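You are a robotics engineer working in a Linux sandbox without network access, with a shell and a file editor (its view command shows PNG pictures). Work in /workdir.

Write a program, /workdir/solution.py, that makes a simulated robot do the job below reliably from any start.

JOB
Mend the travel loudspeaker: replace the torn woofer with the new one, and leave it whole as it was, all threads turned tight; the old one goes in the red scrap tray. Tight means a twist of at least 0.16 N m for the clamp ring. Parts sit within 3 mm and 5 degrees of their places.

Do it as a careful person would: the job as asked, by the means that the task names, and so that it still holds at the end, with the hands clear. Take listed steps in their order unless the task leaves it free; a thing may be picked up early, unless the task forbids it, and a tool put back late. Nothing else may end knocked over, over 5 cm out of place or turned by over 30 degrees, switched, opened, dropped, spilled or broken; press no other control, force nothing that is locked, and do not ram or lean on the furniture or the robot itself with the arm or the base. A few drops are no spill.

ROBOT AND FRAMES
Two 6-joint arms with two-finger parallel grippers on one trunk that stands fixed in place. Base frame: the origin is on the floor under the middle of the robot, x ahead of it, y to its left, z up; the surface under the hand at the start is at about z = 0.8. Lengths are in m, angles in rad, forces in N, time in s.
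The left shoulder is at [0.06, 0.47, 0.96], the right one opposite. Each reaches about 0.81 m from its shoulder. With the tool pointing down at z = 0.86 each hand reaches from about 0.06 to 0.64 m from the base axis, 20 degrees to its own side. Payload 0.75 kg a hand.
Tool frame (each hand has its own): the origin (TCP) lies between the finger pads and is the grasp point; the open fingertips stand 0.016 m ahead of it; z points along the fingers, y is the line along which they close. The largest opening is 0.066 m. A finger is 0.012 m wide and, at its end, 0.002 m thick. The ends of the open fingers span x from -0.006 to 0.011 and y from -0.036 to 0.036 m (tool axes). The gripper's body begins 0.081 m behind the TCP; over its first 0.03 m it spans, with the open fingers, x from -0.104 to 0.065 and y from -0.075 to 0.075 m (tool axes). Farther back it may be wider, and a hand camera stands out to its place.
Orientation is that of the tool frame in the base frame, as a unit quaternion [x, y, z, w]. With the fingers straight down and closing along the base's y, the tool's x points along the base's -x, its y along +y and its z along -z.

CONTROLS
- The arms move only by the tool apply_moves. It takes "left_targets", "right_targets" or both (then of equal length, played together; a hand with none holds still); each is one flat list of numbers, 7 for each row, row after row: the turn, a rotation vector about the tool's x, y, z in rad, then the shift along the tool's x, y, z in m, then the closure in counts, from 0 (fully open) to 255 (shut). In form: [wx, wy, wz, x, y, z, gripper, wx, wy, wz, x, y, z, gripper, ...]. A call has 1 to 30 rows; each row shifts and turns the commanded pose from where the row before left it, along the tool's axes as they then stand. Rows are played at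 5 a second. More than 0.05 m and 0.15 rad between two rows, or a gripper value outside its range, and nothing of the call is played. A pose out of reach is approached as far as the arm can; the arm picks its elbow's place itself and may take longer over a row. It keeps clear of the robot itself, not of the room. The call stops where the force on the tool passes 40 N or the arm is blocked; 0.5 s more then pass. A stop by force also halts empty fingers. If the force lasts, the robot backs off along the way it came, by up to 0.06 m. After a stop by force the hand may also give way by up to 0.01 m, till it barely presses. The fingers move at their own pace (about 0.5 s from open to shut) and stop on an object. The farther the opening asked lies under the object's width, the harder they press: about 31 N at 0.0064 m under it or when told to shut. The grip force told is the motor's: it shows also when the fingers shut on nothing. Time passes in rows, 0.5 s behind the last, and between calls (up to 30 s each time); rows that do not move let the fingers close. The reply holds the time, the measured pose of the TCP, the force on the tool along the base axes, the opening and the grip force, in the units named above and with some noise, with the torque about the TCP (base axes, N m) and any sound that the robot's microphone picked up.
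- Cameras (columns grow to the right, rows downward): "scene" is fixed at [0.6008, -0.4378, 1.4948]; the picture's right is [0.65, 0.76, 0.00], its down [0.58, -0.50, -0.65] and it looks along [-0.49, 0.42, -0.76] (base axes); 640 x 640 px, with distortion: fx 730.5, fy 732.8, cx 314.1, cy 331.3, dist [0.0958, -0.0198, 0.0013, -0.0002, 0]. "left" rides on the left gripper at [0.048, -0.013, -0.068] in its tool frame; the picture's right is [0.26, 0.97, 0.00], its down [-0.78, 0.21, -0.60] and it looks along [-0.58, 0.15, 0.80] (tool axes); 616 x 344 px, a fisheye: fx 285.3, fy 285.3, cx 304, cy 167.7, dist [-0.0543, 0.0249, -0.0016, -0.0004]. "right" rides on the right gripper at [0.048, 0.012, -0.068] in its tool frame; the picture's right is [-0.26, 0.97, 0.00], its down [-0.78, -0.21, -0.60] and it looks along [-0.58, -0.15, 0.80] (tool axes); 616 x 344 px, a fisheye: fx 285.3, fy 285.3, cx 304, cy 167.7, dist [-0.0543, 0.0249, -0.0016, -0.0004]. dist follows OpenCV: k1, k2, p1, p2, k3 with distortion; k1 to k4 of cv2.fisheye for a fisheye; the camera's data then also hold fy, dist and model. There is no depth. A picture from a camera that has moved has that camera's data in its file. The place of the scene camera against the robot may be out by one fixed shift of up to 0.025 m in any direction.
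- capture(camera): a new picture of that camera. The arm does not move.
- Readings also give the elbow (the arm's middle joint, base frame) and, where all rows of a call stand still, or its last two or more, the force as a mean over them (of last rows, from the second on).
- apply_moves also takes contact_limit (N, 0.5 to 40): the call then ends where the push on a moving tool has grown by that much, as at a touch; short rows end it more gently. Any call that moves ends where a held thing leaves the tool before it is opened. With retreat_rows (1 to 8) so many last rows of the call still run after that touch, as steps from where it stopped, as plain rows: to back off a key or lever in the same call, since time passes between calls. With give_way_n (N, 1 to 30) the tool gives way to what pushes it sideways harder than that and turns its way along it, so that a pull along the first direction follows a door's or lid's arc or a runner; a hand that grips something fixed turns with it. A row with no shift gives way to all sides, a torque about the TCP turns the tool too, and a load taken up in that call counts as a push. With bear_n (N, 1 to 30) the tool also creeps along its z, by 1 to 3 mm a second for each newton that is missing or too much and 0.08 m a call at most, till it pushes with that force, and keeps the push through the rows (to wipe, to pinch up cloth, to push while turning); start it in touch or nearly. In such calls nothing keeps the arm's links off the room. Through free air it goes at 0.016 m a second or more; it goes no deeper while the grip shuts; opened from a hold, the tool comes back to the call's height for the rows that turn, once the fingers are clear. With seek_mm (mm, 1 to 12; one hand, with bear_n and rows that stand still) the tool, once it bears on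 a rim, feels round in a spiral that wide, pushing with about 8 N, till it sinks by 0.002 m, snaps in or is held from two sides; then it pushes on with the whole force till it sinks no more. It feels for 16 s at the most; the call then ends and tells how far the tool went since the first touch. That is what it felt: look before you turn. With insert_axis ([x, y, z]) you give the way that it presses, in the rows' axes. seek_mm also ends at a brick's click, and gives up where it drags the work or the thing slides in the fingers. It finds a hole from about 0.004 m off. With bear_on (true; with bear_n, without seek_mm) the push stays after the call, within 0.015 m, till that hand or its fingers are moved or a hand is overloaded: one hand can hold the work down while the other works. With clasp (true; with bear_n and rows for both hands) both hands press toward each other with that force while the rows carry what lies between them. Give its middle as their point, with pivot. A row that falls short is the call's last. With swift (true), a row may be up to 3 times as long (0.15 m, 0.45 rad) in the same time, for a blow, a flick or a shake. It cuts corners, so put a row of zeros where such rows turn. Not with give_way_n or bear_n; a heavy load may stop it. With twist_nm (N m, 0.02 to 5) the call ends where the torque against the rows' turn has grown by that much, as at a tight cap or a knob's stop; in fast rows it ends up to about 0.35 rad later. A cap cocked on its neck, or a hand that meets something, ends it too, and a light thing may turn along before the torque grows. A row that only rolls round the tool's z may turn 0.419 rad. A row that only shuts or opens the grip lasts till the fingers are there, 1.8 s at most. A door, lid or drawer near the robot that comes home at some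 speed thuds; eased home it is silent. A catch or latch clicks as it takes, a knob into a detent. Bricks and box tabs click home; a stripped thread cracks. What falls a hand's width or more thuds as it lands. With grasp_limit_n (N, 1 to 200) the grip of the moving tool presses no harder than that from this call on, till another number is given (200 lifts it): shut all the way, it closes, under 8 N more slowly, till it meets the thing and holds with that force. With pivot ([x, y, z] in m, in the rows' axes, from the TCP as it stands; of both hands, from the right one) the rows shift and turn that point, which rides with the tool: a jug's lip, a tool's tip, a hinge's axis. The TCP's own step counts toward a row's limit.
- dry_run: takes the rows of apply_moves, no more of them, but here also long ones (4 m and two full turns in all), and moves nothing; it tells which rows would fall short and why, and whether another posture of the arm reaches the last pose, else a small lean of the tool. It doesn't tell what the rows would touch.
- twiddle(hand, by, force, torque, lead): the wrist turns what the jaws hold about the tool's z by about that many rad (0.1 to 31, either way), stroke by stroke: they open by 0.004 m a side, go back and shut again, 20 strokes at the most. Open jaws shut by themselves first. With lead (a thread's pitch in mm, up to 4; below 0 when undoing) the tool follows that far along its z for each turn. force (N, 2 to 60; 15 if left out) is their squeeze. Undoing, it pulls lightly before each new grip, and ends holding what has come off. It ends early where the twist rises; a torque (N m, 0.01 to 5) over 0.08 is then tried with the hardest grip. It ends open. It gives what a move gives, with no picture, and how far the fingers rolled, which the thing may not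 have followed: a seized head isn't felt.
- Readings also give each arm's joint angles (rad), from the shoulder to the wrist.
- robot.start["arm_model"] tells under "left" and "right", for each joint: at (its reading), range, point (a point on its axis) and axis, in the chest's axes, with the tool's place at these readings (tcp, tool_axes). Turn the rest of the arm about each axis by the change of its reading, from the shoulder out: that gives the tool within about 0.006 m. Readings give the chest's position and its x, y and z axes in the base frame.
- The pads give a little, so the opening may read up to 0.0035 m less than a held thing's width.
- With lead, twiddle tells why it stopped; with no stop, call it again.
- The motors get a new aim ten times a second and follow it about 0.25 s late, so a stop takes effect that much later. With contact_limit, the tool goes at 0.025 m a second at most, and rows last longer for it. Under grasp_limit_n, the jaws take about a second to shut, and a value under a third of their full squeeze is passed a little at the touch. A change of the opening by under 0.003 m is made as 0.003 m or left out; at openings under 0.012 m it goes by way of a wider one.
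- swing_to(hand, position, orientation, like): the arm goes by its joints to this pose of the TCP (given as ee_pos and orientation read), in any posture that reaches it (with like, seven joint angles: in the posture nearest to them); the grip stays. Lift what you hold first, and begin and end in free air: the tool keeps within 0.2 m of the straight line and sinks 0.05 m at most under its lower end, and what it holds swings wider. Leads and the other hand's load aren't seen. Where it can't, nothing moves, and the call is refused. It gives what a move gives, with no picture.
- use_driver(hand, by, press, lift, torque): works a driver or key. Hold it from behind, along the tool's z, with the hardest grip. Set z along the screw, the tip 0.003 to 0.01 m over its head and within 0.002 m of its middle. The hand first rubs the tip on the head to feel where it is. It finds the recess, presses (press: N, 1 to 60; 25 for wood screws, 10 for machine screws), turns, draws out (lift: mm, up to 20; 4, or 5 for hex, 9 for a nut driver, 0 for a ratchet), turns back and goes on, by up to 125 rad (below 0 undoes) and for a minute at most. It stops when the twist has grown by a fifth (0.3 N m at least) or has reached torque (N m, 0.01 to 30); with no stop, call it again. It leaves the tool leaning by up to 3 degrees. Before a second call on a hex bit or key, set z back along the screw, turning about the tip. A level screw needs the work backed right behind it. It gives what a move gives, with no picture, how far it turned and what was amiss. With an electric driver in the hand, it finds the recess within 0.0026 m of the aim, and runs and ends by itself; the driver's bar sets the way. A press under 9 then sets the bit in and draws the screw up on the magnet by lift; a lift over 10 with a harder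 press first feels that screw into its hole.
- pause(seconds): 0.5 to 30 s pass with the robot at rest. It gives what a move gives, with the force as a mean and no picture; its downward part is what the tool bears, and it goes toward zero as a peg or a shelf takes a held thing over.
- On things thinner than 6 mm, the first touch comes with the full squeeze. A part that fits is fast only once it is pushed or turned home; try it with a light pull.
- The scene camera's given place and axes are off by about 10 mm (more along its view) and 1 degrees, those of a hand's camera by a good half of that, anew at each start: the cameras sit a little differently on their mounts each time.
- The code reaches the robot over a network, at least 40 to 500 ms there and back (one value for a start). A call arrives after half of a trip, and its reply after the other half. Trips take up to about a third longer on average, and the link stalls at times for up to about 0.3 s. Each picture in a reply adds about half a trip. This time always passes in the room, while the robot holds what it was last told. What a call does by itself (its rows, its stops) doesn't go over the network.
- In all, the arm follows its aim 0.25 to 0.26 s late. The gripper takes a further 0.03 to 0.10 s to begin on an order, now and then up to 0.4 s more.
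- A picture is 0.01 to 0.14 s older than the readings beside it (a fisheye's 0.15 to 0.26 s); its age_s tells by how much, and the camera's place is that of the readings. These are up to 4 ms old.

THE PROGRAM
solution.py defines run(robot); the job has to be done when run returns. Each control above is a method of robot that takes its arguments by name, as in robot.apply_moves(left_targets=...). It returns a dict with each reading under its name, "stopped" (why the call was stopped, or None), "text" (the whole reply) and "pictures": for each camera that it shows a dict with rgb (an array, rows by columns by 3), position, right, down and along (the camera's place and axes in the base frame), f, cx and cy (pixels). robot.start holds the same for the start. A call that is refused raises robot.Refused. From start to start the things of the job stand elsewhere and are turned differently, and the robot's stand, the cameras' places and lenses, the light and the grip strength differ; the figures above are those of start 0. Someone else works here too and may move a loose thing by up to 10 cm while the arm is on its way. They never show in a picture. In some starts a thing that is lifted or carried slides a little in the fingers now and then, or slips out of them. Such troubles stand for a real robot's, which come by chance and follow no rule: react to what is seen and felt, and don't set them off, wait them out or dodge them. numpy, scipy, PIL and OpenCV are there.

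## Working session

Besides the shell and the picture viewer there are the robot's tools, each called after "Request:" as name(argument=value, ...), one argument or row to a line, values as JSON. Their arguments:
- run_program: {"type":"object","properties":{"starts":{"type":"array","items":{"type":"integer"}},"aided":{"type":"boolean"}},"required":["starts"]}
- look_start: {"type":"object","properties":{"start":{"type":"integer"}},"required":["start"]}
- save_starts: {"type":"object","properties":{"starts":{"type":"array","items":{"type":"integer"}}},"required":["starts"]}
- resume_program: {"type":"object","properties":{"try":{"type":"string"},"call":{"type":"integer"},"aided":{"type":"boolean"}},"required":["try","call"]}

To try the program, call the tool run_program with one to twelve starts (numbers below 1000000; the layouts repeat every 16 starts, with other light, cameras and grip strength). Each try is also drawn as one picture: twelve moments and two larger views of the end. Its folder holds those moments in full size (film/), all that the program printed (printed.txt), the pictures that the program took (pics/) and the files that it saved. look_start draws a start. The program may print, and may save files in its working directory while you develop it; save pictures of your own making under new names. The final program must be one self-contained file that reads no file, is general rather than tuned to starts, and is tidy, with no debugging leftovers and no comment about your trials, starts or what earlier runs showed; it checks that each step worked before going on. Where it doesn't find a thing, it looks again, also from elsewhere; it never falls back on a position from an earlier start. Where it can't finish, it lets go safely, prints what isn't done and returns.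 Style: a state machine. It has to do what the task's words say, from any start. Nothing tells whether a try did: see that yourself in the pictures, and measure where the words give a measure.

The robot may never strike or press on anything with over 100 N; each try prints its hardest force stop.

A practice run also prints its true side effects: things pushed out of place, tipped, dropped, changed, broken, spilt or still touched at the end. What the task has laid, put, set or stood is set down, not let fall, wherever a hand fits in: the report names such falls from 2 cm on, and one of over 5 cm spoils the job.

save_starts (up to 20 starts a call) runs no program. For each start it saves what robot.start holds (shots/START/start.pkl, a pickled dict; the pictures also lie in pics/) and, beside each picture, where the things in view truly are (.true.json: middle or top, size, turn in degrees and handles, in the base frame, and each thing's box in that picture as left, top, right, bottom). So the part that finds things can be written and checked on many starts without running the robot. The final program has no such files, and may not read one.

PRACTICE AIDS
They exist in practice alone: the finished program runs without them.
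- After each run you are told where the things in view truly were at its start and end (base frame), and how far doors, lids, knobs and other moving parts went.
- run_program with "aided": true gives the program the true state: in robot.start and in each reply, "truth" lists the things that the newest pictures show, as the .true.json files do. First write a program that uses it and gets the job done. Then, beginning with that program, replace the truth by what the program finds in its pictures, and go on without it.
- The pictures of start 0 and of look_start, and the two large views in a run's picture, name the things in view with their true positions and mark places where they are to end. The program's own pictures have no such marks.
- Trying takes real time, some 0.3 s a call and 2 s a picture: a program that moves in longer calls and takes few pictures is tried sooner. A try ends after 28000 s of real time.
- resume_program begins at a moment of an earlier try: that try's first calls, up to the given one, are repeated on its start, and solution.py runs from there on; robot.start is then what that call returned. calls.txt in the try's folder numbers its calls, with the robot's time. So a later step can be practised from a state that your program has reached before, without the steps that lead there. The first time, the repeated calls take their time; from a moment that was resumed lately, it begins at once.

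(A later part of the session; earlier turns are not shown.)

View /tmp/m.png

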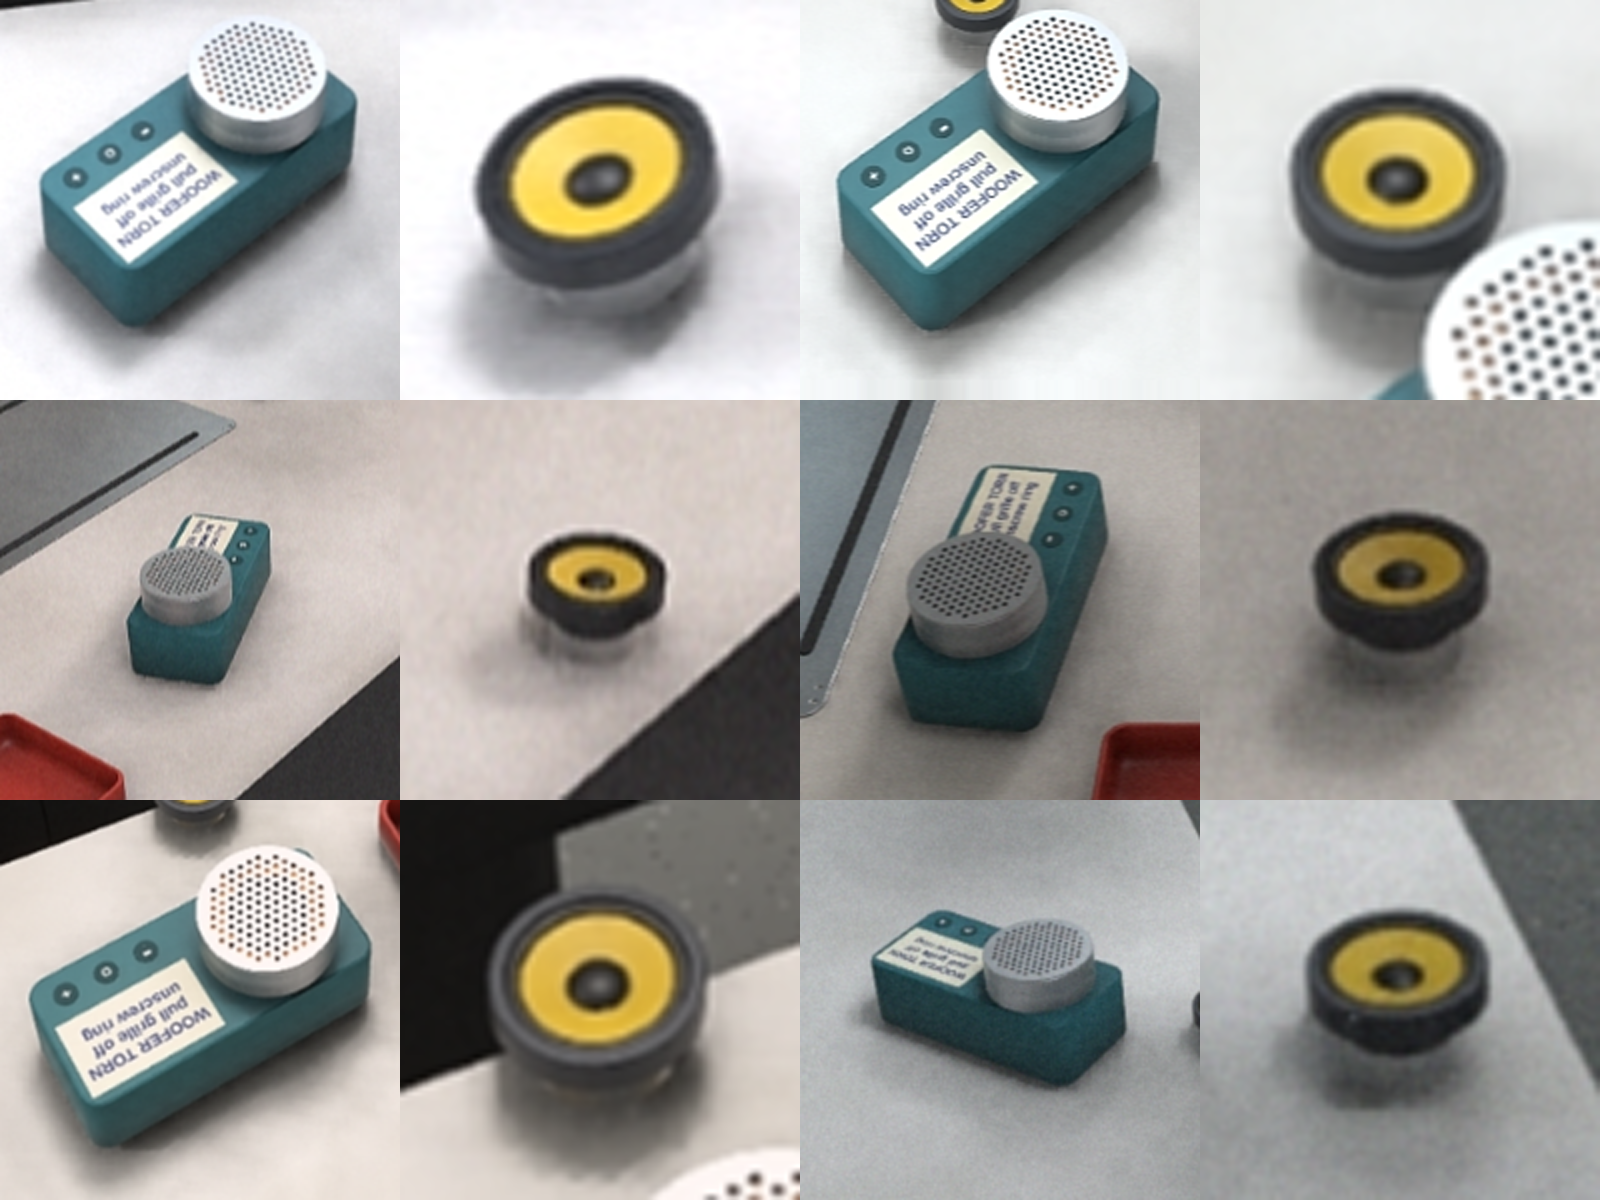

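View /tmp/m2.png

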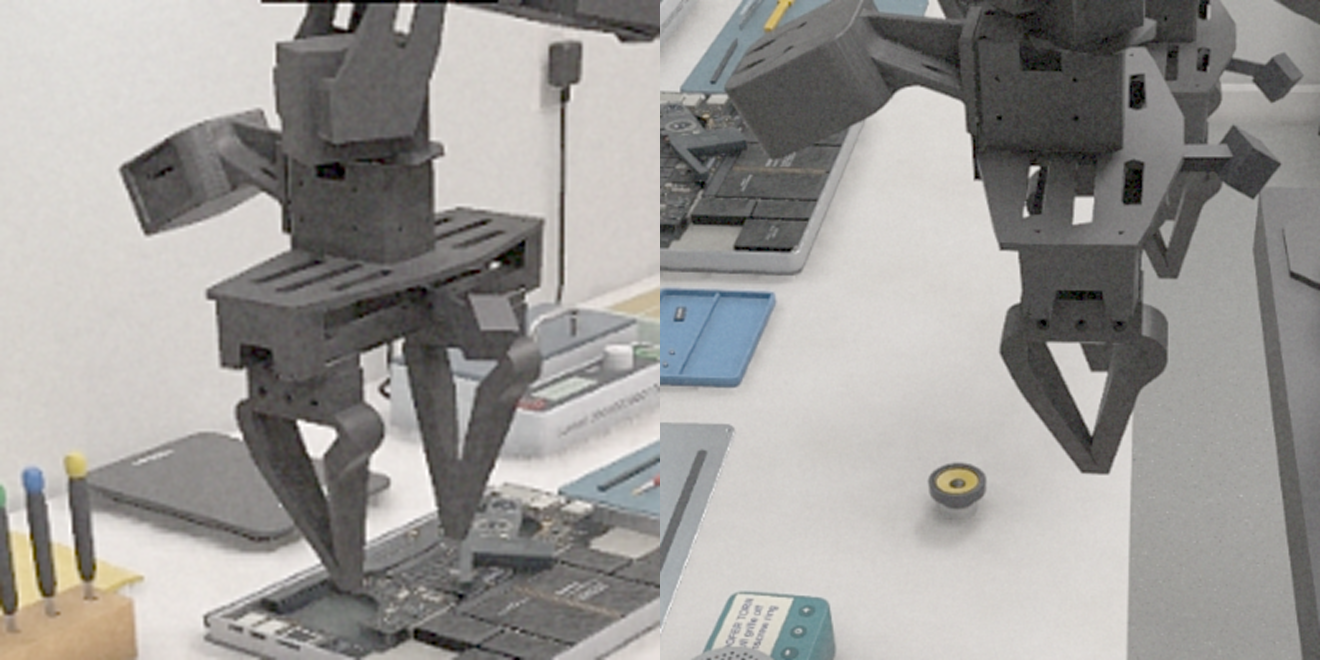

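View /tmp/m3.png

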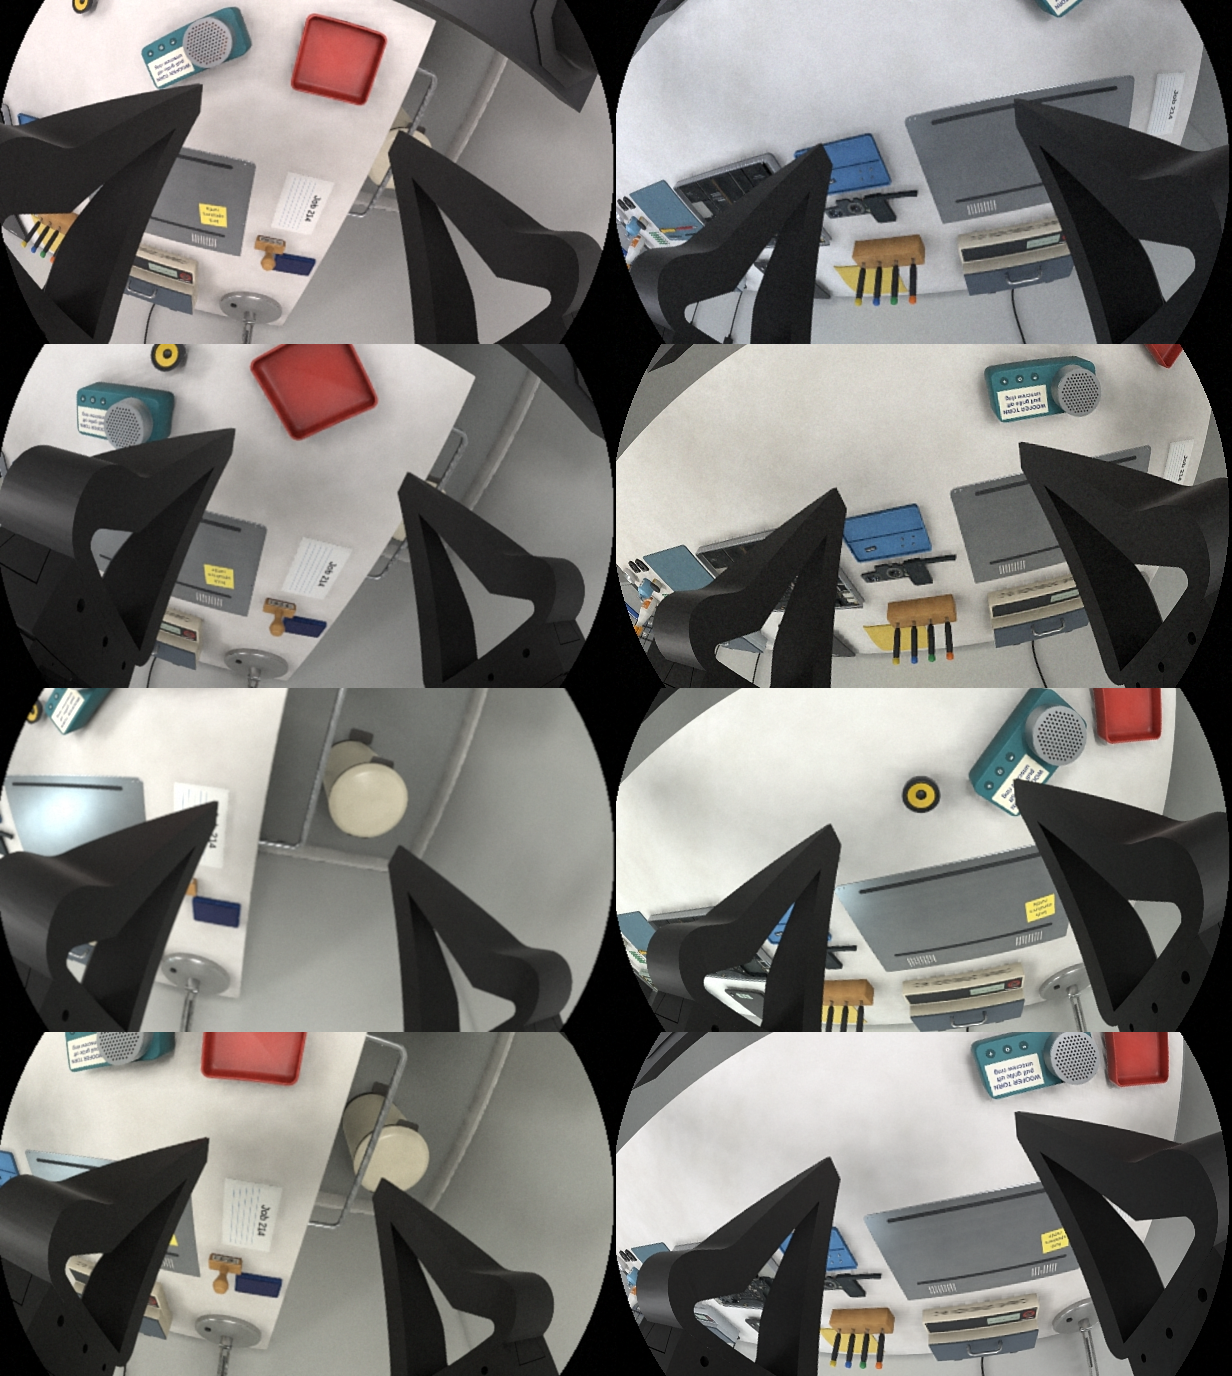

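```bash
mkdir -p /workdir/dev; cd /workdir
cat > /tmp/a.py <<'E'
import pickle,numpy as np
from scipy.spatial.transform import Rotation as Rot
np.set_printoptions(precision=3,suppress=True,linewidth=200)
for s in range(16):
    st=pickle.load(open(f'shots/{s}/start.pkl','rb'))
    for h in ['left','right']:
        R=Rot.from_quat(st[h+'_orientation']).as_matrix();p=st['pictures'][h]
        print(s,h[0],R.T@(p['position']-st[h+'_ee_pos']),R.T@p['right'],R.T@p['along'],p['f'],p['fy'],p['cx'],p['cy'],p['rgb'].shape[:2])
E
python3 /tmp/a.py
cat > dev/lib0.py <<'E'
import numpy as np, pickle, time, os
from scipy.spatial.transform import Rotation as Rot
np.set_printoptions(precision=4,suppress=True,linewidth=200)
DOWN=np.array([[-1.,0,0],[0,1,0],[0,0,-1]])
def Rz(a): return Rot.from_rotvec([0,0,a]).as_matrix()
def rv(v): return Rot.from_rotvec(v).as_matrix()
def lg(R): return Rot.from_matrix(R).as_rotvec()
class B:
    def __init__(s,robot):
        s.r=robot; s.last=robot.start; s.cmd={}; s.g={'left':0,'right':0}; s.log=[]
        for h in s.g: s.sync(h)
    def meas(s,h): return np.array(s.last[h+'_ee_pos']),Rot.from_quat(s.last[h+'_orientation']).as_matrix()
    def sync(s,h): s.cmd[h]=s.meas(h)
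    def rows(s,h,p,R,g,step=0.03,astep=0.12,n=None):
        p0,R0=s.cmd[h]; w=lg(R0.T@R)
        n=n or max(1,int(np.ceil(max(np.linalg.norm(p-p0)/step,np.linalg.norm(w)/astep))))
        out=[]
        for i in range(n):
            Ri=R0@rv(w*i/n)
            out.append(list(w/n)+list(Ri.T@(p-p0)/n)+[g])
        return out
    def go(s,h,p=None,R=None,g=None,still=0,step=0.03,astep=0.12,n=None,tag='',**kw):
        p=s.cmd[h][0] if p is None else np.array(p,float); R=s.cmd[h][1] if R is None else R
        if g is not None: s.g[h]=g
        rows=s.rows(h,p,R,s.g[h],step,astep,n)+[[0]*6+[s.g[h]]]*still
        for i in range(0,len(rows),30):
            s.last=s.r.apply_moves(**{h+'_targets':[float(x) for r in rows[i:i+30] for x in r]},**kw)
            if s.last['stopped']: break
        s.cmd[h]=(p,R); s.show(h,tag); return s.last
    def show(s,h,tag=''):
        p,R=s.meas(h); l=s.last
        print(f"{tag:8s} t{l['t']:.1f} {h[0]} p{p} e{np.round((p-s.cmd[h][0])*1e3,1)} r{np.round(np.degrees(lg(R@s.cmd[h][1].T)),1)} F{l[h+'_force']} T{l[h+'_ft_torque']} w{l[h+'_grip_width']} {l[h+'_finger_force']} {l['stopped'] or ''}")
    def snap(s,c,tag=''):
        r=s.r.capture(camera=c); r['tag']=tag; s.log.append(r); return r
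    def save(s,name='log.pkl'): pickle.dump(s.log,open(name,'wb'))
def truth(r): return {t['name']:t for t in r['truth']} if isinstance(r['truth'],list) else r['truth']
E
cat > dev/e1.py <<'E'
def run(robot):
    b=B(robot); print(os.getcwd(), os.listdir('.'), dir(robot)); print(type(robot.start['truth']), str(robot.start['truth'])[:400])
    T=truth(robot.start); c=np.array(T['round grille']['centre']); h='right'
    b.snap(h,'start')
    r=b.go(h,[c[0],c[1],0.98],DOWN); print(r['text']); print(list(r.keys()), list(r['pictures']))
    b.go(h,still=2); b.go(h,still=2)
    r=b.snap(h); print(r['text']); print(list(r.keys()))
    b.go(h,[c[0],c[1],0.92],DOWN); b.snap(h)
    for i in range(6): b.go(h,b.cmd[h][0]+[0.002,0,0],tag='+x')
    for i in range(6): b.go(h,b.cmd[h][0]+[-0.002,0,0],tag='-x')
    for i in range(6): b.go(h,b.cmd[h][0]+[0,0.002,0],tag='+y')
    for i in range(6): b.go(h,b.cmd[h][0]+[0,-0.002,0],tag='-y')
    for i in range(6): b.go(h,b.cmd[h][0]+[0,0,0.002],tag='+z')
    for i in range(6): b.go(h,b.cmd[h][0]+[0,0,-0.002],tag='-z')
    for a in [0,45,90,135,90,45,0,-45,-90]:
        b.go(h,R=Rz(np.radians(a))@DOWN,still=1,tag=f'roll{a}'); b.snap(h,f'roll{a}'); print(b.last[h+'_joint angles'])
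    b.snap('scene')
    b.save()
E
cat dev/lib0.py dev/e1.py > solution.py
```

```text
0 l [ 0.048 -0.011 -0.067] [ 0.256  0.967 -0.002] [-0.577  0.154  0.802] 285.3 285.3 304.0 167.7 (344, 616)
0 r [ 0.048  0.012 -0.068] [-0.257  0.966 -0.002] [-0.577 -0.151  0.803] 285.3 285.3 304.0 167.7 (344, 616)
1 l [ 0.047 -0.014 -0.067] [0.257 0.966 0.   ] [-0.578  0.154  0.802] 285.3 285.3 304.0 167.7 (344, 616)
1 r [ 0.047  0.013 -0.068] [-0.255  0.967  0.   ] [-0.578 -0.153  0.802] 285.3 285.3 304.0 167.7 (344, 616)
2 l [ 0.047 -0.012 -0.066] [ 0.256  0.967 -0.001] [-0.578  0.154  0.801] 285.3 285.3 304.0 167.7 (344, 616)
2 r [ 0.048  0.013 -0.068] [-0.257  0.966 -0.001] [-0.576 -0.153  0.803] 285.3 285.3 304.0 167.7 (344, 616)
3 l [ 0.047 -0.012 -0.067] [0.256 0.966 0.001] [-0.575  0.152  0.804] 285.3 285.3 304.0 167.7 (344, 616)
3 r [ 0.048  0.013 -0.068] [-0.255  0.967  0.002] [-0.577 -0.154  0.802] 285.3 285.3 304.0 167.7 (344, 616)
4 l [ 0.047 -0.012 -0.067] [ 0.257  0.966 -0.001] [-0.577  0.155  0.802] 285.3 285.3 304.0 167.7 (344, 616)
4 r [ 0.048  0.013 -0.068] [-0.254  0.967 -0.001] [-0.578 -0.152  0.802] 285.3 285.3 304.0 167.7 (344, 616)
5 l [ 0.046 -0.013 -0.067] [ 0.255  0.967 -0.001] [-0.575  0.153  0.804] 285.3 285.3 304.0 167.7 (344, 616)
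5 r [ 0.048  0.013 -0.068] [-0.257  0.967  0.   ] [-0.577 -0.153  0.803] 285.3 285.3 304.0 167.7 (344, 616)
6 l [ 0.047 -0.013 -0.067] [0.256 0.967 0.   ] [-0.577  0.153  0.802] 285.3 285.3 304.0 167.7 (344, 616)
6 r [ 0.048  0.013 -0.068] [-0.257  0.966 -0.   ] [-0.576 -0.153  0.803] 285.3 285.3 304.0 167.7 (344, 616)
7 l [ 0.047 -0.012 -0.067] [ 0.257  0.966 -0.001] [-0.579  0.155  0.801] 285.3 285.3 304.0 167.7 (344, 616)
7 r [ 0.048  0.013 -0.068] [-0.254  0.967 -0.003] [-0.58  -0.15   0.801] 285.3 285.3 304.0 167.7 (344, 616)
8 l [ 0.048 -0.012 -0.067] [0.256 0.967 0.   ] [-0.577  0.152  0.802] 285.3 285.3 304.0 167.7 (344, 616)
8 r [ 0.048  0.012 -0.068] [-0.255  0.967  0.001] [-0.578 -0.154  0.802] 285.3 285.3 304.0 167.7 (344, 616)
9 l [ 0.049 -0.013 -0.067] [ 0.257  0.966 -0.001] [-0.577  0.154  0.802] 285.3 285.3 304.0 167.7 (344, 616)
9 r [ 0.047  0.012 -0.068] [-0.255  0.967  0.001] [-0.578 -0.153  0.802] 285.3 285.3 304.0 167.7 (344, 616)
10 l [ 0.047 -0.013 -0.067] [ 0.257  0.966 -0.002] [-0.577  0.155  0.802] 285.3 285.3 304.0 167.7 (344, 616)
10 r [ 0.047  0.013 -0.068] [-0.256  0.967 -0.002] [-0.577 -0.152  0.802] 285.3 285.3 304.0 167.7 (344, 616)
11 l [ 0.047 -0.012 -0.067] [0.255 0.967 0.   ] [-0.576  0.151  0.804] 285.3 285.3 304.0 167.7 (344, 616)
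11 r [ 0.048  0.013 -0.068] [-0.258  0.966  0.   ] [-0.575 -0.154  0.803] 285.3 285.3 304.0 167.7 (344, 616)
12 l [ 0.048 -0.012 -0.067] [ 0.256  0.967 -0.001] [-0.577  0.153  0.802] 285.3 285.3 304.0 167.7 (344, 616)
12 r [ 0.048  0.012 -0.068] [-0.255  0.967  0.001] [-0.578 -0.153  0.801] 285.3 285.3 304.0 167.7 (344, 616)
13 l [ 0.047 -0.013 -0.067] [ 0.259  0.966 -0.   ] [-0.576  0.155  0.803] 285.3 285.3 304.0 167.7 (344, 616)
13 r [ 0.047  0.013 -0.068] [-0.253  0.967 -0.   ] [-0.578 -0.151  0.802] 285.3 285.3 304.0 167.7 (344, 616)
14 l [ 0.048 -0.012 -0.067] [0.254 0.967 0.001] [-0.577  0.151  0.803] 285.3 285.3 304.0 167.7 (344, 616)
14 r [ 0.048  0.012 -0.068] [-0.257  0.966  0.002] [-0.575 -0.155  0.803] 285.3 285.3 304.0 167.7 (344, 616)
15 l [ 0.047 -0.012 -0.067] [0.256 0.967 0.001] [-0.577  0.152  0.803] 285.3 285.3 304.0 167.7 (344, 616)
15 r [ 0.047  0.013 -0.068] [-0.255  0.967 -0.001] [-0.576 -0.151  0.803] 285.3 285.3 304.0 167.7 (344, 616)
```

Request:
run_program(
  starts=[0],
  aided=true,
)

```text
start 0: the program ran to its end; ended at 61 s after 62 calls; force stops 0; side effects: none; picture: runs/002_start0/film.png
truly, at the start (base frame, m): travel loudspeaker middle [0.365, -0.234, 0.824], turned -85.0 degrees; new woofer middle [0.265, -0.139, 0.812], turned -158.0 degrees; clamp ring middle [0.362, -0.203, 0.851], turned -85.0 degrees; round grille middle [0.362, -0.203, 0.852], turned -85.0 degrees; torn woofer middle [0.362, -0.203, 0.843], turned -85.0 degrees; red scrap tray top [0.319, 0.005, 0.804], turned -20.0 degrees; scrap tray middle [0.319, 0.005, 0.812], turned -20.0 degrees; index card middle [0.54, 0.115, 0.801], turned 0.0 degrees; screw tray middle [0.55, -0.455, 0.804], turned -90.0 degrees; fault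 note middle [0.61, -0.03, 0.802], turned -82.0 degrees; rubber stamp middle [0.645, 0.085, 0.833], turned -90.0 degrees; bottom cover middle [0.601, -0.15, 0.802], turned -88.0 degrees
truly, at the end (base frame, m): travel loudspeaker middle [0.365, -0.234, 0.824], turned -85.0 degrees; new woofer middle [0.265, -0.139, 0.812], turned -158.0 degrees; clamp ring middle [0.362, -0.203, 0.851], turned -85.0 degrees; round grille middle [0.362, -0.203, 0.852], turned -85.0 degrees; torn woofer middle [0.362, -0.203, 0.843], turned -85.0 degrees; red scrap tray top [0.319, 0.005, 0.804], turned -20.0 degrees; scrap tray middle [0.319, 0.005, 0.812], turned -20.0 degrees; bottom cover middle [0.601, -0.15, 0.802], turned -88.0 degrees; fault note middle [0.61, -0.03, 0.802], turned -82.0 degrees; screw tray middle [0.55, -0.455, 0.804], turned -90.0 degrees; index card middle [0.54, 0.115, 0.801], turned 0.0 degrees; right-channel speaker middle [0.652, -0.442, 0.805], turned -90.0 degrees; rubber stamp middle [0.645, 0.085, 0.833], turned -90.0 degrees
 -1.7 -13.5] r[-1.3  1.1  0.1] F[-0.5, 0.0, -2.5] T[0.05, -0.08, 0.0] w0.0659 0.1 
-z       t34.4 r p[ 0.3612 -0.2047  0.9193] e[ -0.8  -1.7 -10.7] r[-1.3  1.   0.1] F[1.4, 1.4, -0.8] T[-0.04, 0.05, 0.04] w0.0659 0.1 
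-z       t35.3 r p[ 0.3613 -0.2046  0.9195] e[-0.7 -1.6 -8.5] r[-1.3  1.   0.1] F[1.2, 0.3, -1.0] T[-0.1, 0.05, 0.01] w0.0659 0.2 
-z       t36.2 r p[ 0.3622 -0.2038  0.9196] e[ 0.2 -0.8 -6.4] r[-1.   0.8  0.1] F[1.5, 1.6, 0.2] T[-0.08, 0.1, -0.01] w0.0659 0.2 
-z       t37.1 r p[ 0.3633 -0.2029  0.9196] e[ 1.3  0.1 -4.4] r[-0.7  0.3  0.1] F[1.5, 2.2, -0.1] T[-0.07, 0.08, 0.0] w0.0659 0.0 
-z       t38.0 r p[ 0.3635 -0.2026  0.9186] e[ 1.5  0.4 -3.4] r[-0.6  0.3  0.1] F[1.5, 1.0, 0.4] T[-0.09, 0.07, -0.01] w0.0659 0.0 
-z       t38.9 r p[ 0.3637 -0.2025  0.9181] e[ 1.7  0.5 -1.9] r[-0.6  0.2  0.1] F[1.6, 1.8, 0.0] T[-0.12, 0.07, 0.0] w0.0659 0.0 
roll0    t40.0 r p[ 0.3635 -0.2028  0.9181] e[ 1.5  0.2 -1.9] r[-0.6  0.2  0.1] F[1.8, 1.8, 0.7] T[-0.09, 0.09, -0.01] w0.0659 0.1 
[0.724, 0.246, 0.0, 1.731, -0.003, 1.173, 0.723]
roll45   t42.5 r p[ 0.3635 -0.2029  0.9178] e[ 1.5  0.1 -2.2] r[-0.6  0.1 -0.3] F[1.2, 1.0, 0.0] T[0.01, -0.07, 0.01] w0.0659 0.1 
[0.724, 0.246, 0.0, 1.733, -0.005, 1.171, -0.054]
roll90   t45.1 r p[ 0.3635 -0.2034  0.9168] e[ 1.5 -0.4 -3.2] r[-0.6  0.1 -0.4] F[2.5, 0.7, 1.0] T[-0.07, 0.1, 0.01] w0.0659 0.1 
[0.724, 0.246, 0.0, 1.737, -0.007, 1.168, -0.838]
roll135  t47.7 r p[ 0.3635 -0.2035  0.9168] e[ 1.5 -0.5 -3.2] r[-0.6  0.1 -0.5] F[1.9, 1.5, 0.9] T[-0.05, 0.08, -0.02] w0.0659 0.1 
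[0.723, 0.244, 0.0, 1.737, -0.007, 1.168, -1.623]
roll90   t50.3 r p[ 0.3626 -0.2036  0.9166] e[ 0.6 -0.6 -3.4] r[-0.6  0.2  0.6] F[1.6, 1.1, -0.5] T[-0.09, 0.03, -0.02] w0.0659 0.1 
[0.724, 0.244, 0.0, 1.738, -0.005, 1.169, -0.855]
roll45   t52.9 r p[ 0.3624 -0.2034  0.9166] e[ 0.4 -0.4 -3.4] r[-0.5  0.4  0.1] F[0.6, 0.3, -0.8] T[-0.02, 0.02, 0.02] w0.0659 0.1 
[0.724, 0.244, 0.0, 1.738, -0.003, 1.169, -0.063]
roll0    t55.4 r p[ 0.3623 -0.2033  0.9166] e[ 0.3 -0.3 -3.4] r[-0.5  0.3  0.2] F[0.8, 1.2, 0.3] T[-0.06, 0.05, 0.02] w0.0659 0.0 
[0.724, 0.244, 0.0, 1.74, -0.002, 1.168, 0.719]
roll-45  t58.0 r p[ 0.3625 -0.2037  0.9166] e[ 0.5 -0.7 -3.4] r[-0.6  0.3  0.2] F[0.0, 0.4, 0.2] T[-0.07, 0.03, -0.01] w0.0659 0.1 
[0.724, 0.244, 0.0, 1.74, -0.005, 1.168, 1.51]
roll-90  t60.6 r p[ 0.3624 -0.2036  0.9167] e[ 0.4 -0.6 -3.3] r[-0.6  0.2 -0. ] F[-0.4, 0.0, -0.7] T[0.0, 0.05, -0.02] w0.0659 0.1 
[0.724, 0.243, 0.0, 1.74, -0.005, 1.168, 2.297]
```

```bash
cd /workdir; ls runs runs/002_start0 runs/002_start0/pics | head -60; head -c 12000 runs/002_start0/printed.txt
```

```text
runs:
002_start0

runs/002_start0:
calls.txt
film
film.png
log.pkl
pics
printed.txt
solution.py

runs/002_start0/pics:
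000_left.json
000_left.png
000_right.json
000_right.png
000_scene.json
000_scene.png
001_right.json
001_right.png
006_right.json
006_right.png
008_right.json
008_right.png
052_right.json
052_right.png
055_right.json
055_right.png
057_right.json
057_right.png
060_right.json
060_right.png
062_right.json
062_right.png
065_right.json
065_right.png
067_right.json
067_right.png
070_right.json
070_right.png
072_right.json
072_right.png
073_scene.json
073_scene.png
/workdir/runs/002_start0 ['.link', 'solution.py', 'printed.txt', 'pics'] ['Refused', '__class__', '__delattr__', '__dict__', '__dir__', '__doc__', '__eq__', '__firstlineno__', '__format__', '__ge__', '__getattr__', '__getattribute__', '__getstate__', '__gt__', '__hash__', '__init__', '__init_subclass__', '__le__', '__lt__', '__module__', '__ne__', '__new__', '__reduce__', '__reduce_ex__', '__repr__', '__setattr__', '__sizeof__', '__static_attributes__', '__str__', '__subclasshook__', '__weakref__', '_answer', '_n', 'start']
<class 'list'> [{'name': 'travel loudspeaker', 'centre': [0.365, -0.234, 0.824], 'size': [0.132, 0.062, 0.048], 'yaw': -85.0, 'tilt': 0, 'foot_top_z': [0.8, 0.848]}, {'name': 'new woofer', 'centre': [0.265, -0.139, 0.812], 'size': [0.04, 0.04, 0.025], 'yaw': -158.0, 'tilt': 0, 'foot_top_z': [0.8, 0.825]}, {'name': 'clamp ring', 'centre': [0.362, -0.203, 0.851], 'size': [0.051, 0.05, 0.016], 'yaw': -85.0, 'tilt':
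         t2.5 r p[ 0.36   -0.2069  0.9806] e[-2.  -3.9  0.6] r[-0.6  0.2  0.1] F[-3.0, -2.0, -1.4] T[-0.07, 0.06, 0.03] w0.0659 0.0 
t: 2.5
left_ee_pos: [0.2904, 0.005, 1.0587]
left_orientation: [0.001, 1.0, 0.01, -0.006]
left_force: [2.8, -4.6, 1.9]
left_ft_torque: [0.04, 0.03, -0.02]
left_grip_width: 0.0659
left_finger_force: 0.1
left_joint angles: [1.11, 0.754, 0.0, 0.401, 0.002, 2.007, 1.108]
left_elbow: [0.171, 0.2469, 1.1381]
right_ee_pos: [0.36, -0.2069, 0.9806]
right_orientation: [-0.001, 1.0, -0.005, -0.002]
right_force: [-3.0, -2.0, -1.4]
right_ft_torque: [-0.07, 0.06, 0.03]
right_grip_width: 0.0659
right_finger_force: 0.0
right_joint angles: [0.723, 0.166, 0.0, 1.627, -0.005, 1.36, 0.719]
right_elbow: [0.1411, -0.3991, 1.2462]
right joints allow a turn about the tool's z of: [2.269, -3.665]
chest position: [0.0001, -0.0, 0.9601]
chest axes: [[1.0, 0.0, 0.0], [0.0, 1.0, 0.0], [0.0, 0.0, 1.0]]
['stopped', 'text', 't', 'left_ee_pos', 'left_orientation', 'left_force', 'left_ft_torque', 'left_grip_width', 'left_finger_force', 'left_joint angles', 'left_elbow', 'right_ee_pos', 'right_orientation', 'right_force', 'right_ft_torque', 'right_grip_width', 'right_finger_force', 'right_joint angles', 'right_elbow', "right joints allow a turn about the tool's z of", 'chest position', 'chest axes', 'truth', 'pictures'] []
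         t3.8 r p[ 0.3603 -0.2064  0.9803] e[-1.7 -3.4  0.3] r[-0.5  0.2  0.2] F[-3.3, -2.9, -1.3] T[-0.05, 0.1, 0.0] w0.0659 0.1 
         t5.1 r p[ 0.3605 -0.2059  0.9801] e[-1.5 -2.9  0.1] r[-0.5  0.1  0.2] F[-2.8, -2.6, -0.7] T[-0.03, 0.06, -0.03] w0.0659 0.0 
taken
['stopped', 'text', 'taken', 'truth', 'pictures', 'tag']
         t6.5 r p[ 0.3649 -0.2016  0.9256] e[2.9 1.4 5.6] r[ 0.1 -0.5  0.2] F[0.1, 1.5, 1.5] T[-0.06, 0.02, 0.01] w0.0659 0.0 
+x       t7.7 r p[ 0.3646 -0.2019  0.9244] e[0.6 1.1 4.4] r[ 0.  -0.5  0.2] F[0.1, 0.2, 1.5] T[-0.1, 0.06, 0.04] w0.0659 0.1 
+x       t8.5 r p[ 0.3648 -0.2023  0.9217] e[-1.2  0.7  1.7] r[-0.2 -0.2  0.2] F[-1.9, -0.4, 0.3] T[-0.1, 0.03, -0.02] w0.0659 0.0 
+x       t9.4 r p[ 0.3662 -0.2037  0.9212] e[-1.8 -0.7  1.2] r[-0.2 -0.2  0.2] F[-3.0, -1.8, -0.2] T[0.01, 0.0, 0.01] w0.0659 0.0 
+x       t10.3 r p[ 0.3679 -0.2038  0.9211] e[-2.1 -0.8  1.1] r[-0.2 -0.2  0.2] F[-2.9, -2.2, 1.0] T[0.04, -0.03, -0.04] w0.0659 0.0 
+x       t11.2 r p[ 0.3702 -0.2037  0.9208] e[-1.8 -0.7  0.8] r[-0.1 -0.3  0.1] F[-2.3, -2.5, -0.7] T[-0.01, -0.1, -0.01] w0.0659 0.1 
+x       t12.1 r p[ 0.3724 -0.2035  0.9208] e[-1.6 -0.5  0.8] r[-0.1 -0.3  0.1] F[-2.9, -1.6, -0.1] T[0.05, -0.13, 0.01] w0.0659 0.0 
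-x       t13.0 r p[ 0.3726 -0.2035  0.9209] e[ 0.6 -0.5  0.9] r[-0.1 -0.3  0.1] F[-0.8, -1.0, 0.3] T[0.05, -0.04, 0.01] w0.0659 0.1 
-x       t13.9 r p[ 0.3723 -0.2038  0.9205] e[ 2.3 -0.8  0.5] r[-0.1 -0.3  0.1] F[1.7, 0.6, 1.2] T[-0.04, -0.01, 0.0] w0.0659 0.0 
-x       t14.8 r p[ 0.37   -0.2033  0.9191] e[ 2.  -0.3 -0.9] r[-0.2 -0.1  0.1] F[0.9, 1.3, 0.2] T[-0.07, 0.08, -0.01] w0.0659 0.0 
-x       t15.7 r p[ 0.3675 -0.204   0.9172] e[ 1.5 -1.  -2.8] r[-0.5  0.2  0.2] F[2.4, 0.3, 0.8] T[-0.09, 0.08, 0.02] w0.0659 0.0 
-x       t16.6 r p[ 0.3656 -0.2039  0.916 ] e[ 1.6 -0.9 -4. ] r[-0.7  0.3  0.2] F[3.2, 2.2, 0.2] T[-0.1, 0.07, 0.03] w0.0659 0.0 
-x       t17.5 r p[ 0.3636 -0.204   0.9147] e[ 1.6 -1.  -5.3] r[-0.9  0.6  0.2] F[3.0, 3.1, -0.1] T[-0.04, 0.05, -0.02] w0.0659 0.0 
+y       t18.4 r p[ 0.3625 -0.2031  0.9146] e[ 0.5 -2.1 -5.4] r[-0.9  0.6  0.2] F[1.0, 1.2, -0.7] T[0.0, 0.03, 0.02] w0.0659 0.0 
+y       t19.2 r p[ 0.3619 -0.2019  0.9149] e[-0.1 -2.9 -5.1] r[-0.8  0.5  0.2] F[-0.8, -1.0, -0.1] T[-0.04, 0.02, 0.05] w0.0659 0.1 
+y       t20.1 r p[ 0.3619 -0.1995  0.9162] e[-0.1 -2.5 -3.8] r[-0.6  0.3  0.1] F[-2.0, -1.9, -0.6] T[0.02, -0.08, -0.01] w0.0659 0.1 
+y       t21.0 r p[ 0.3624 -0.1983  0.9172] e[ 0.4 -3.3 -2.8] r[-0.5  0.2  0.1] F[-2.4, -1.1, -0.7] T[0.05, -0.05, 0.03] w0.0659 0.1 
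+y       t21.9 r p[ 0.3633 -0.195   0.9199] e[ 1.3 -2.  -0.1] r[-0.2 -0.2  0.1] F[-1.9, -2.1, -0.7] T[0.08, -0.06, 0.05] w0.0659 0.1 
+y       t22.8 r p[ 0.3629 -0.1926  0.9202] e[ 0.9 -1.6  0.2] r[-0.1 -0.3  0.1] F[-2.9, -3.2, 0.0] T[0.06, -0.09, 0.0] w0.0659 0.0 
-y       t23.7 r p[ 0.363  -0.1925  0.9202] e[1.  0.5 0.2] r[-0.1 -0.3  0.1] F[-0.5, -0.2, -0.5] T[0.04, -0.01, 0.02] w0.0659 0.0 
-y       t24.6 r p[ 0.3635 -0.1934  0.92  ] e[1.5 1.6 0. ] r[-0.1 -0.3  0.1] F[1.2, 1.2, 0.2] T[0.0, 0.02, 0.03] w0.0659 0.1 
-y       t25.5 r p[ 0.3627 -0.1959  0.9181] e[ 0.7  1.1 -1.9] r[-0.5  0.   0.1] F[2.0, 2.2, -0.3] T[-0.08, 0.02, 0.0] w0.0659 0.0 
-y       t26.4 r p[ 0.3629 -0.1981  0.9168] e[ 0.9  0.9 -3.2] r[-0.5  0.2  0.1] F[3.1, 0.5, 1.3] T[-0.05, 0.03, 0.0] w0.0659 0.1 
-y       t27.3 r p[ 0.362  -0.2     0.9152] e[ 0.   1.  -4.8] r[-0.8  0.5  0.1] F[2.4, 2.1, 0.6] T[-0.09, 0.05, 0.0] w0.0659 0.1 
-y       t28.2 r p[ 0.3621 -0.2028  0.9129] e[ 0.1  0.2 -7.1] r[-0.9  0.7  0.1] F[2.9, 3.1, -0.7] T[-0.07, 0.07, 0.03] w0.0659 0.1 
+z       t29.1 r p[ 0.3625 -0.2033  0.9129] e[ 0.5 -0.3 -9.1] r[-0.9  0.7  0.1] F[1.2, 0.9, -1.8] T[0.05, -0.04, 0.0] w0.0659 0.1 
+z       t30.0 r p[ 0.3617 -0.2039  0.913 ] e[ -0.3  -0.9 -11. ] r[-1.1  0.9  0.1] F[1.3, 0.5, -1.1] T[0.09, -0.09, -0.01] w0.0659 0.0 
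+z       t30.9 r p[ 0.3614 -0.2044  0.9135] e[ -0.6  -1.4 -12.5] r[-1.1  1.   0.1] F[0.9, 0.2, -2.3] T[0.08, -0.07, 0.01] w0.0659 0.1 
+z       t31.8 r p[ 0.3605 -0.2053  0.9155] e[ -1.5  -2.3 -12.5] r[-1.3  1.   0.1] F[-0.3, -0.1, -2.3] T[0.1, -0.08, 0.01] w0.0659 0.1 
+z       t32.6 r p[ 0.3612 -0.2046  0.9179] e[ -0.8  -1.6 -12.1] r[-1.3  1.   0.1] F[-0.6, -0.5, -1.8] T[0.07, -0.08, -0.02] w0.0659 0.1 
+z       t33.5 r p[ 0.3609 -0.2047  0.9185] e[ -1.1  -1.7 -13.5] r[-1.3  1.1  0.1] F[-0.5, 0.0, -2.5] T[0.05, -0.08, 0.0] w0.0659 0.1 
-z       t34.4 r p[ 0.3612 -0.2047  0.9193] e[ -0.8  -1.7 -10.7] r[-1.3  1.   0.1] F[1.4, 1.4, -0.8] T[-0.04, 0.05, 0.04] w0.0659 0.1 
-z       t35.3 r p[ 0.3613 -0.2046  0.9195] e[-0.7 -1.6 -8.5] r[-1.3  1.   0.1] F[1.2, 0.3, -1.0] T[-0.1, 0.05, 0.01] w0.0659 0.2 
-z       t36.2 r p[ 0.3622 -0.2038  0.9196] e[ 0.2 -0.8 -6.4] r[-1.   0.8  0.1] F[1.5, 1.6, 0.2] T[-0.08, 0.1, -0.01] w0.0659 0.2 
-z       t37.1 r p[ 0.3633 -0.2029  0.9196] e[ 1.3  0.1 -4.4] r[-0.7  0.3  0.1] F[1.5, 2.2, -0.1] T[-0.07, 0.08, 0.0] w0.0659 0.0 
-z       t38.0 r p[ 0.3635 -0.2026  0.9186] e[ 1.5  0.4 -3.4] r[-0.6  0.3  0.1] F[1.5, 1.0, 0.4] T[-0.09, 0.07, -0.01] w0.0659 0.0 
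-z       t38.9 r p[ 0.3637 -0.2025  0.9181] e[ 1.7  0.5 -1.9] r[-0.6  0.2  0.1] F[1.6, 1.8, 0.0] T[-0.12, 0.07, 0.0] w0.0659 0.0 
roll0    t40.0 r p[ 0.3635 -0.2028  0.9181] e[ 1.5  0.2 -1.9] r[-0.6  0.2  0.1] F[1.8, 1.8, 0.7] T[-0.09, 0.09, -0.01] w0.0659 0.1 
[0.724, 0.246, 0.0, 1.731, -0.003, 1.173, 0.723]
roll45   t42.5 r p[ 0.3635 -0.2029  0.9178] e[ 1.5  0.1 -2.2] r[-0.6  0.1 -0.3] F[1.2, 1.0, 0.0] T[0.01, -0.07, 0.01] w0.0659 0.1 
[0.724, 0.246, 0.0, 1.733, -0.005, 1.171, -0.054]
roll90   t45.1 r p[ 0.3635 -0.2034  0.9168] e[ 1.5 -0.4 -3.2] r[-0.6  0.1 -0.4] F[2.5, 0.7, 1.0] T[-0.07, 0.1, 0.01] w0.0659 0.1 
[0.724, 0.246, 0.0, 1.737, -0.007, 1.168, -0.838]
roll135  t47.7 r p[ 0.3635 -0.2035  0.9168] e[ 1.5 -0.5 -3.2] r[-0.6  0.1 -0.5] F[1.9, 1.5, 0.9] T[-0.05, 0.08, -0.02] w0.0659 0.1 
[0.723, 0.244, 0.0, 1.737, -0.007, 1.168, -1.623]
roll90   t50.3 r p[ 0.3626 -0.2036  0.9166] e[ 0.6 -0.6 -3.4] r[-0.6  0.2  0.6] F[1.6, 1.1, -0.5] T[-0.09, 0.03, -0.02] w0.0659 0.1 
[0.724, 0.244, 0.0, 1.738, -0.005, 1.169, -0.855]
roll45   t52.9 r p[ 0.3624 -0.2034  0.9166] e[ 0.4 -0.4 -3.4] r[-0.5  0.4  0.1] F[0.6, 0.3, -0.8] T[-0.02, 0.02, 0.02] w0.0659 0.1 
[0.724, 0.244, 0.0, 1.738, -0.003, 1.169, -0.063]
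roll0    t55.4 r p[ 0.3623 -0.2033  0.9166] e[ 0.3 -0.3 -3.4] r[-0.5  0.3  0.2] F[0.8, 1.2, 0.3] T[-0.06, 0.05, 0.02] w0.0659 0.0 
[0.724, 0.244, 0.0, 1.74, -0.002, 1.168, 0.719]
roll-45  t58.0 r p[ 0.3625 -0.2037  0.9166] e[ 0.5 -0.7 -3.4] r[-0.6  0.3  0.2] F[0.0, 0.4, 0.2] T[-0.07, 0.03, -0.01] w0.0659 0.1 
[0.724, 0.244, 0.0, 1.74, -0.005, 1.168, 1.51]
roll-90  t60.6 r p[ 0.3624 -0.2036  0.9167] e[ 0.4 -0.6 -3.3] r[-0.6  0.2 -0. ] F[-0.4, 0.0, -0.7] T[0.0, 0.05, -0.02] w0.0659 0.1 
[0.724, 0.243, 0.0, 1.74, -0.005, 1.168, 2.297]
```

```bash
cd /workdir; cat > dev/mont.py <<'E'
import sys,cv2,numpy as np,glob,os
def mont(ims,cols,out='/tmp/m.png'):
    h=max(i.shape[0] for i in ims);w=max(i.shape[1] for i in ims)
    rows=(len(ims)+cols-1)//cols
    M=np.zeros((rows*h,cols*w,3),np.uint8)
    for k,i in enumerate(ims): M[k//cols*h:k//cols*h+i.shape[0],k%cols*w:k%cols*w+i.shape[1]]=i
    cv2.imwrite(out,M)
if __name__=='__main__':
    cols=int(sys.argv[1]);sc=float(sys.argv[2]);ims=[]
    for f in sys.argv[3:]:
        im=cv2.imread(f);im=cv2.resize(im,None,fx=sc,fy=sc,interpolation=cv2.INTER_AREA if sc<1 else cv2.INTER_CUBIC)
        cv2.putText(im,os.path.basename(f)[:-4],(4,14),0,0.5,(0,255,255),1);ims.append(im)
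    mont(ims,cols)
E
python3 dev/mont.py 2 1 runs/002_start0/pics/{006,008,055,057,060,072}_right.png
```

```text
(no output)
```

View /tmp/m.png

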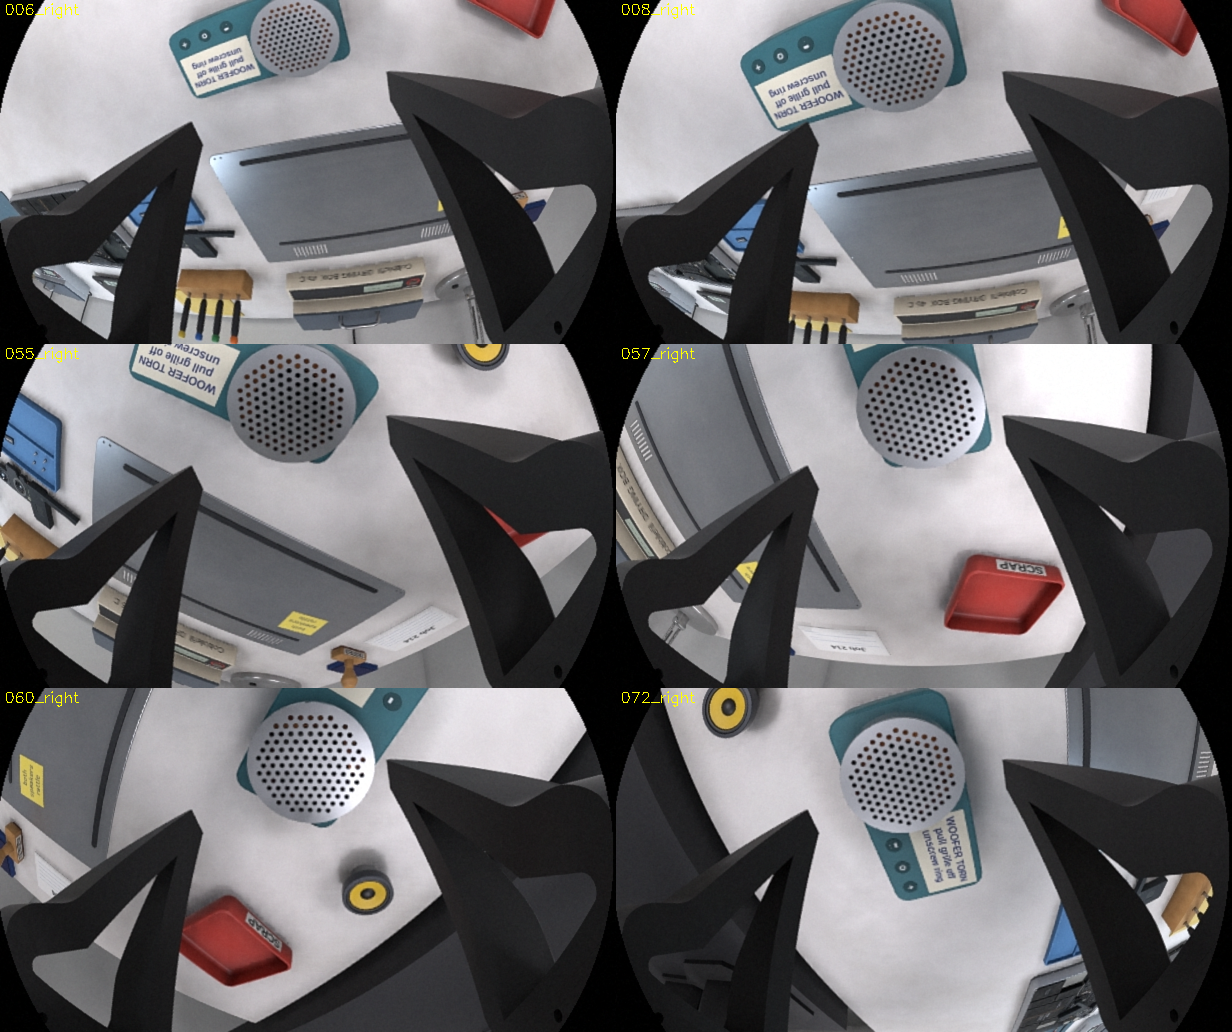

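```bash
cd /workdir; cat > /tmp/a.py <<'E'
import cv2,numpy as np
a=cv2.imread('runs/002_start0/pics/052_right.png')[0:170,110:380]
b=cv2.imread('runs/002_start0/pics/072_right.png')[0:230,200:380]
a=cv2.resize(a,None,fx=4,fy=4,interpolation=cv2.INTER_CUBIC);b=cv2.resize(b,None,fx=3,fy=3,interpolation=cv2.INTER_CUBIC)
cv2.imwrite('/tmp/m.png',np.hstack([a,b[:680]]))
E
python3 /tmp/a.py
```

```text
(no output)
```

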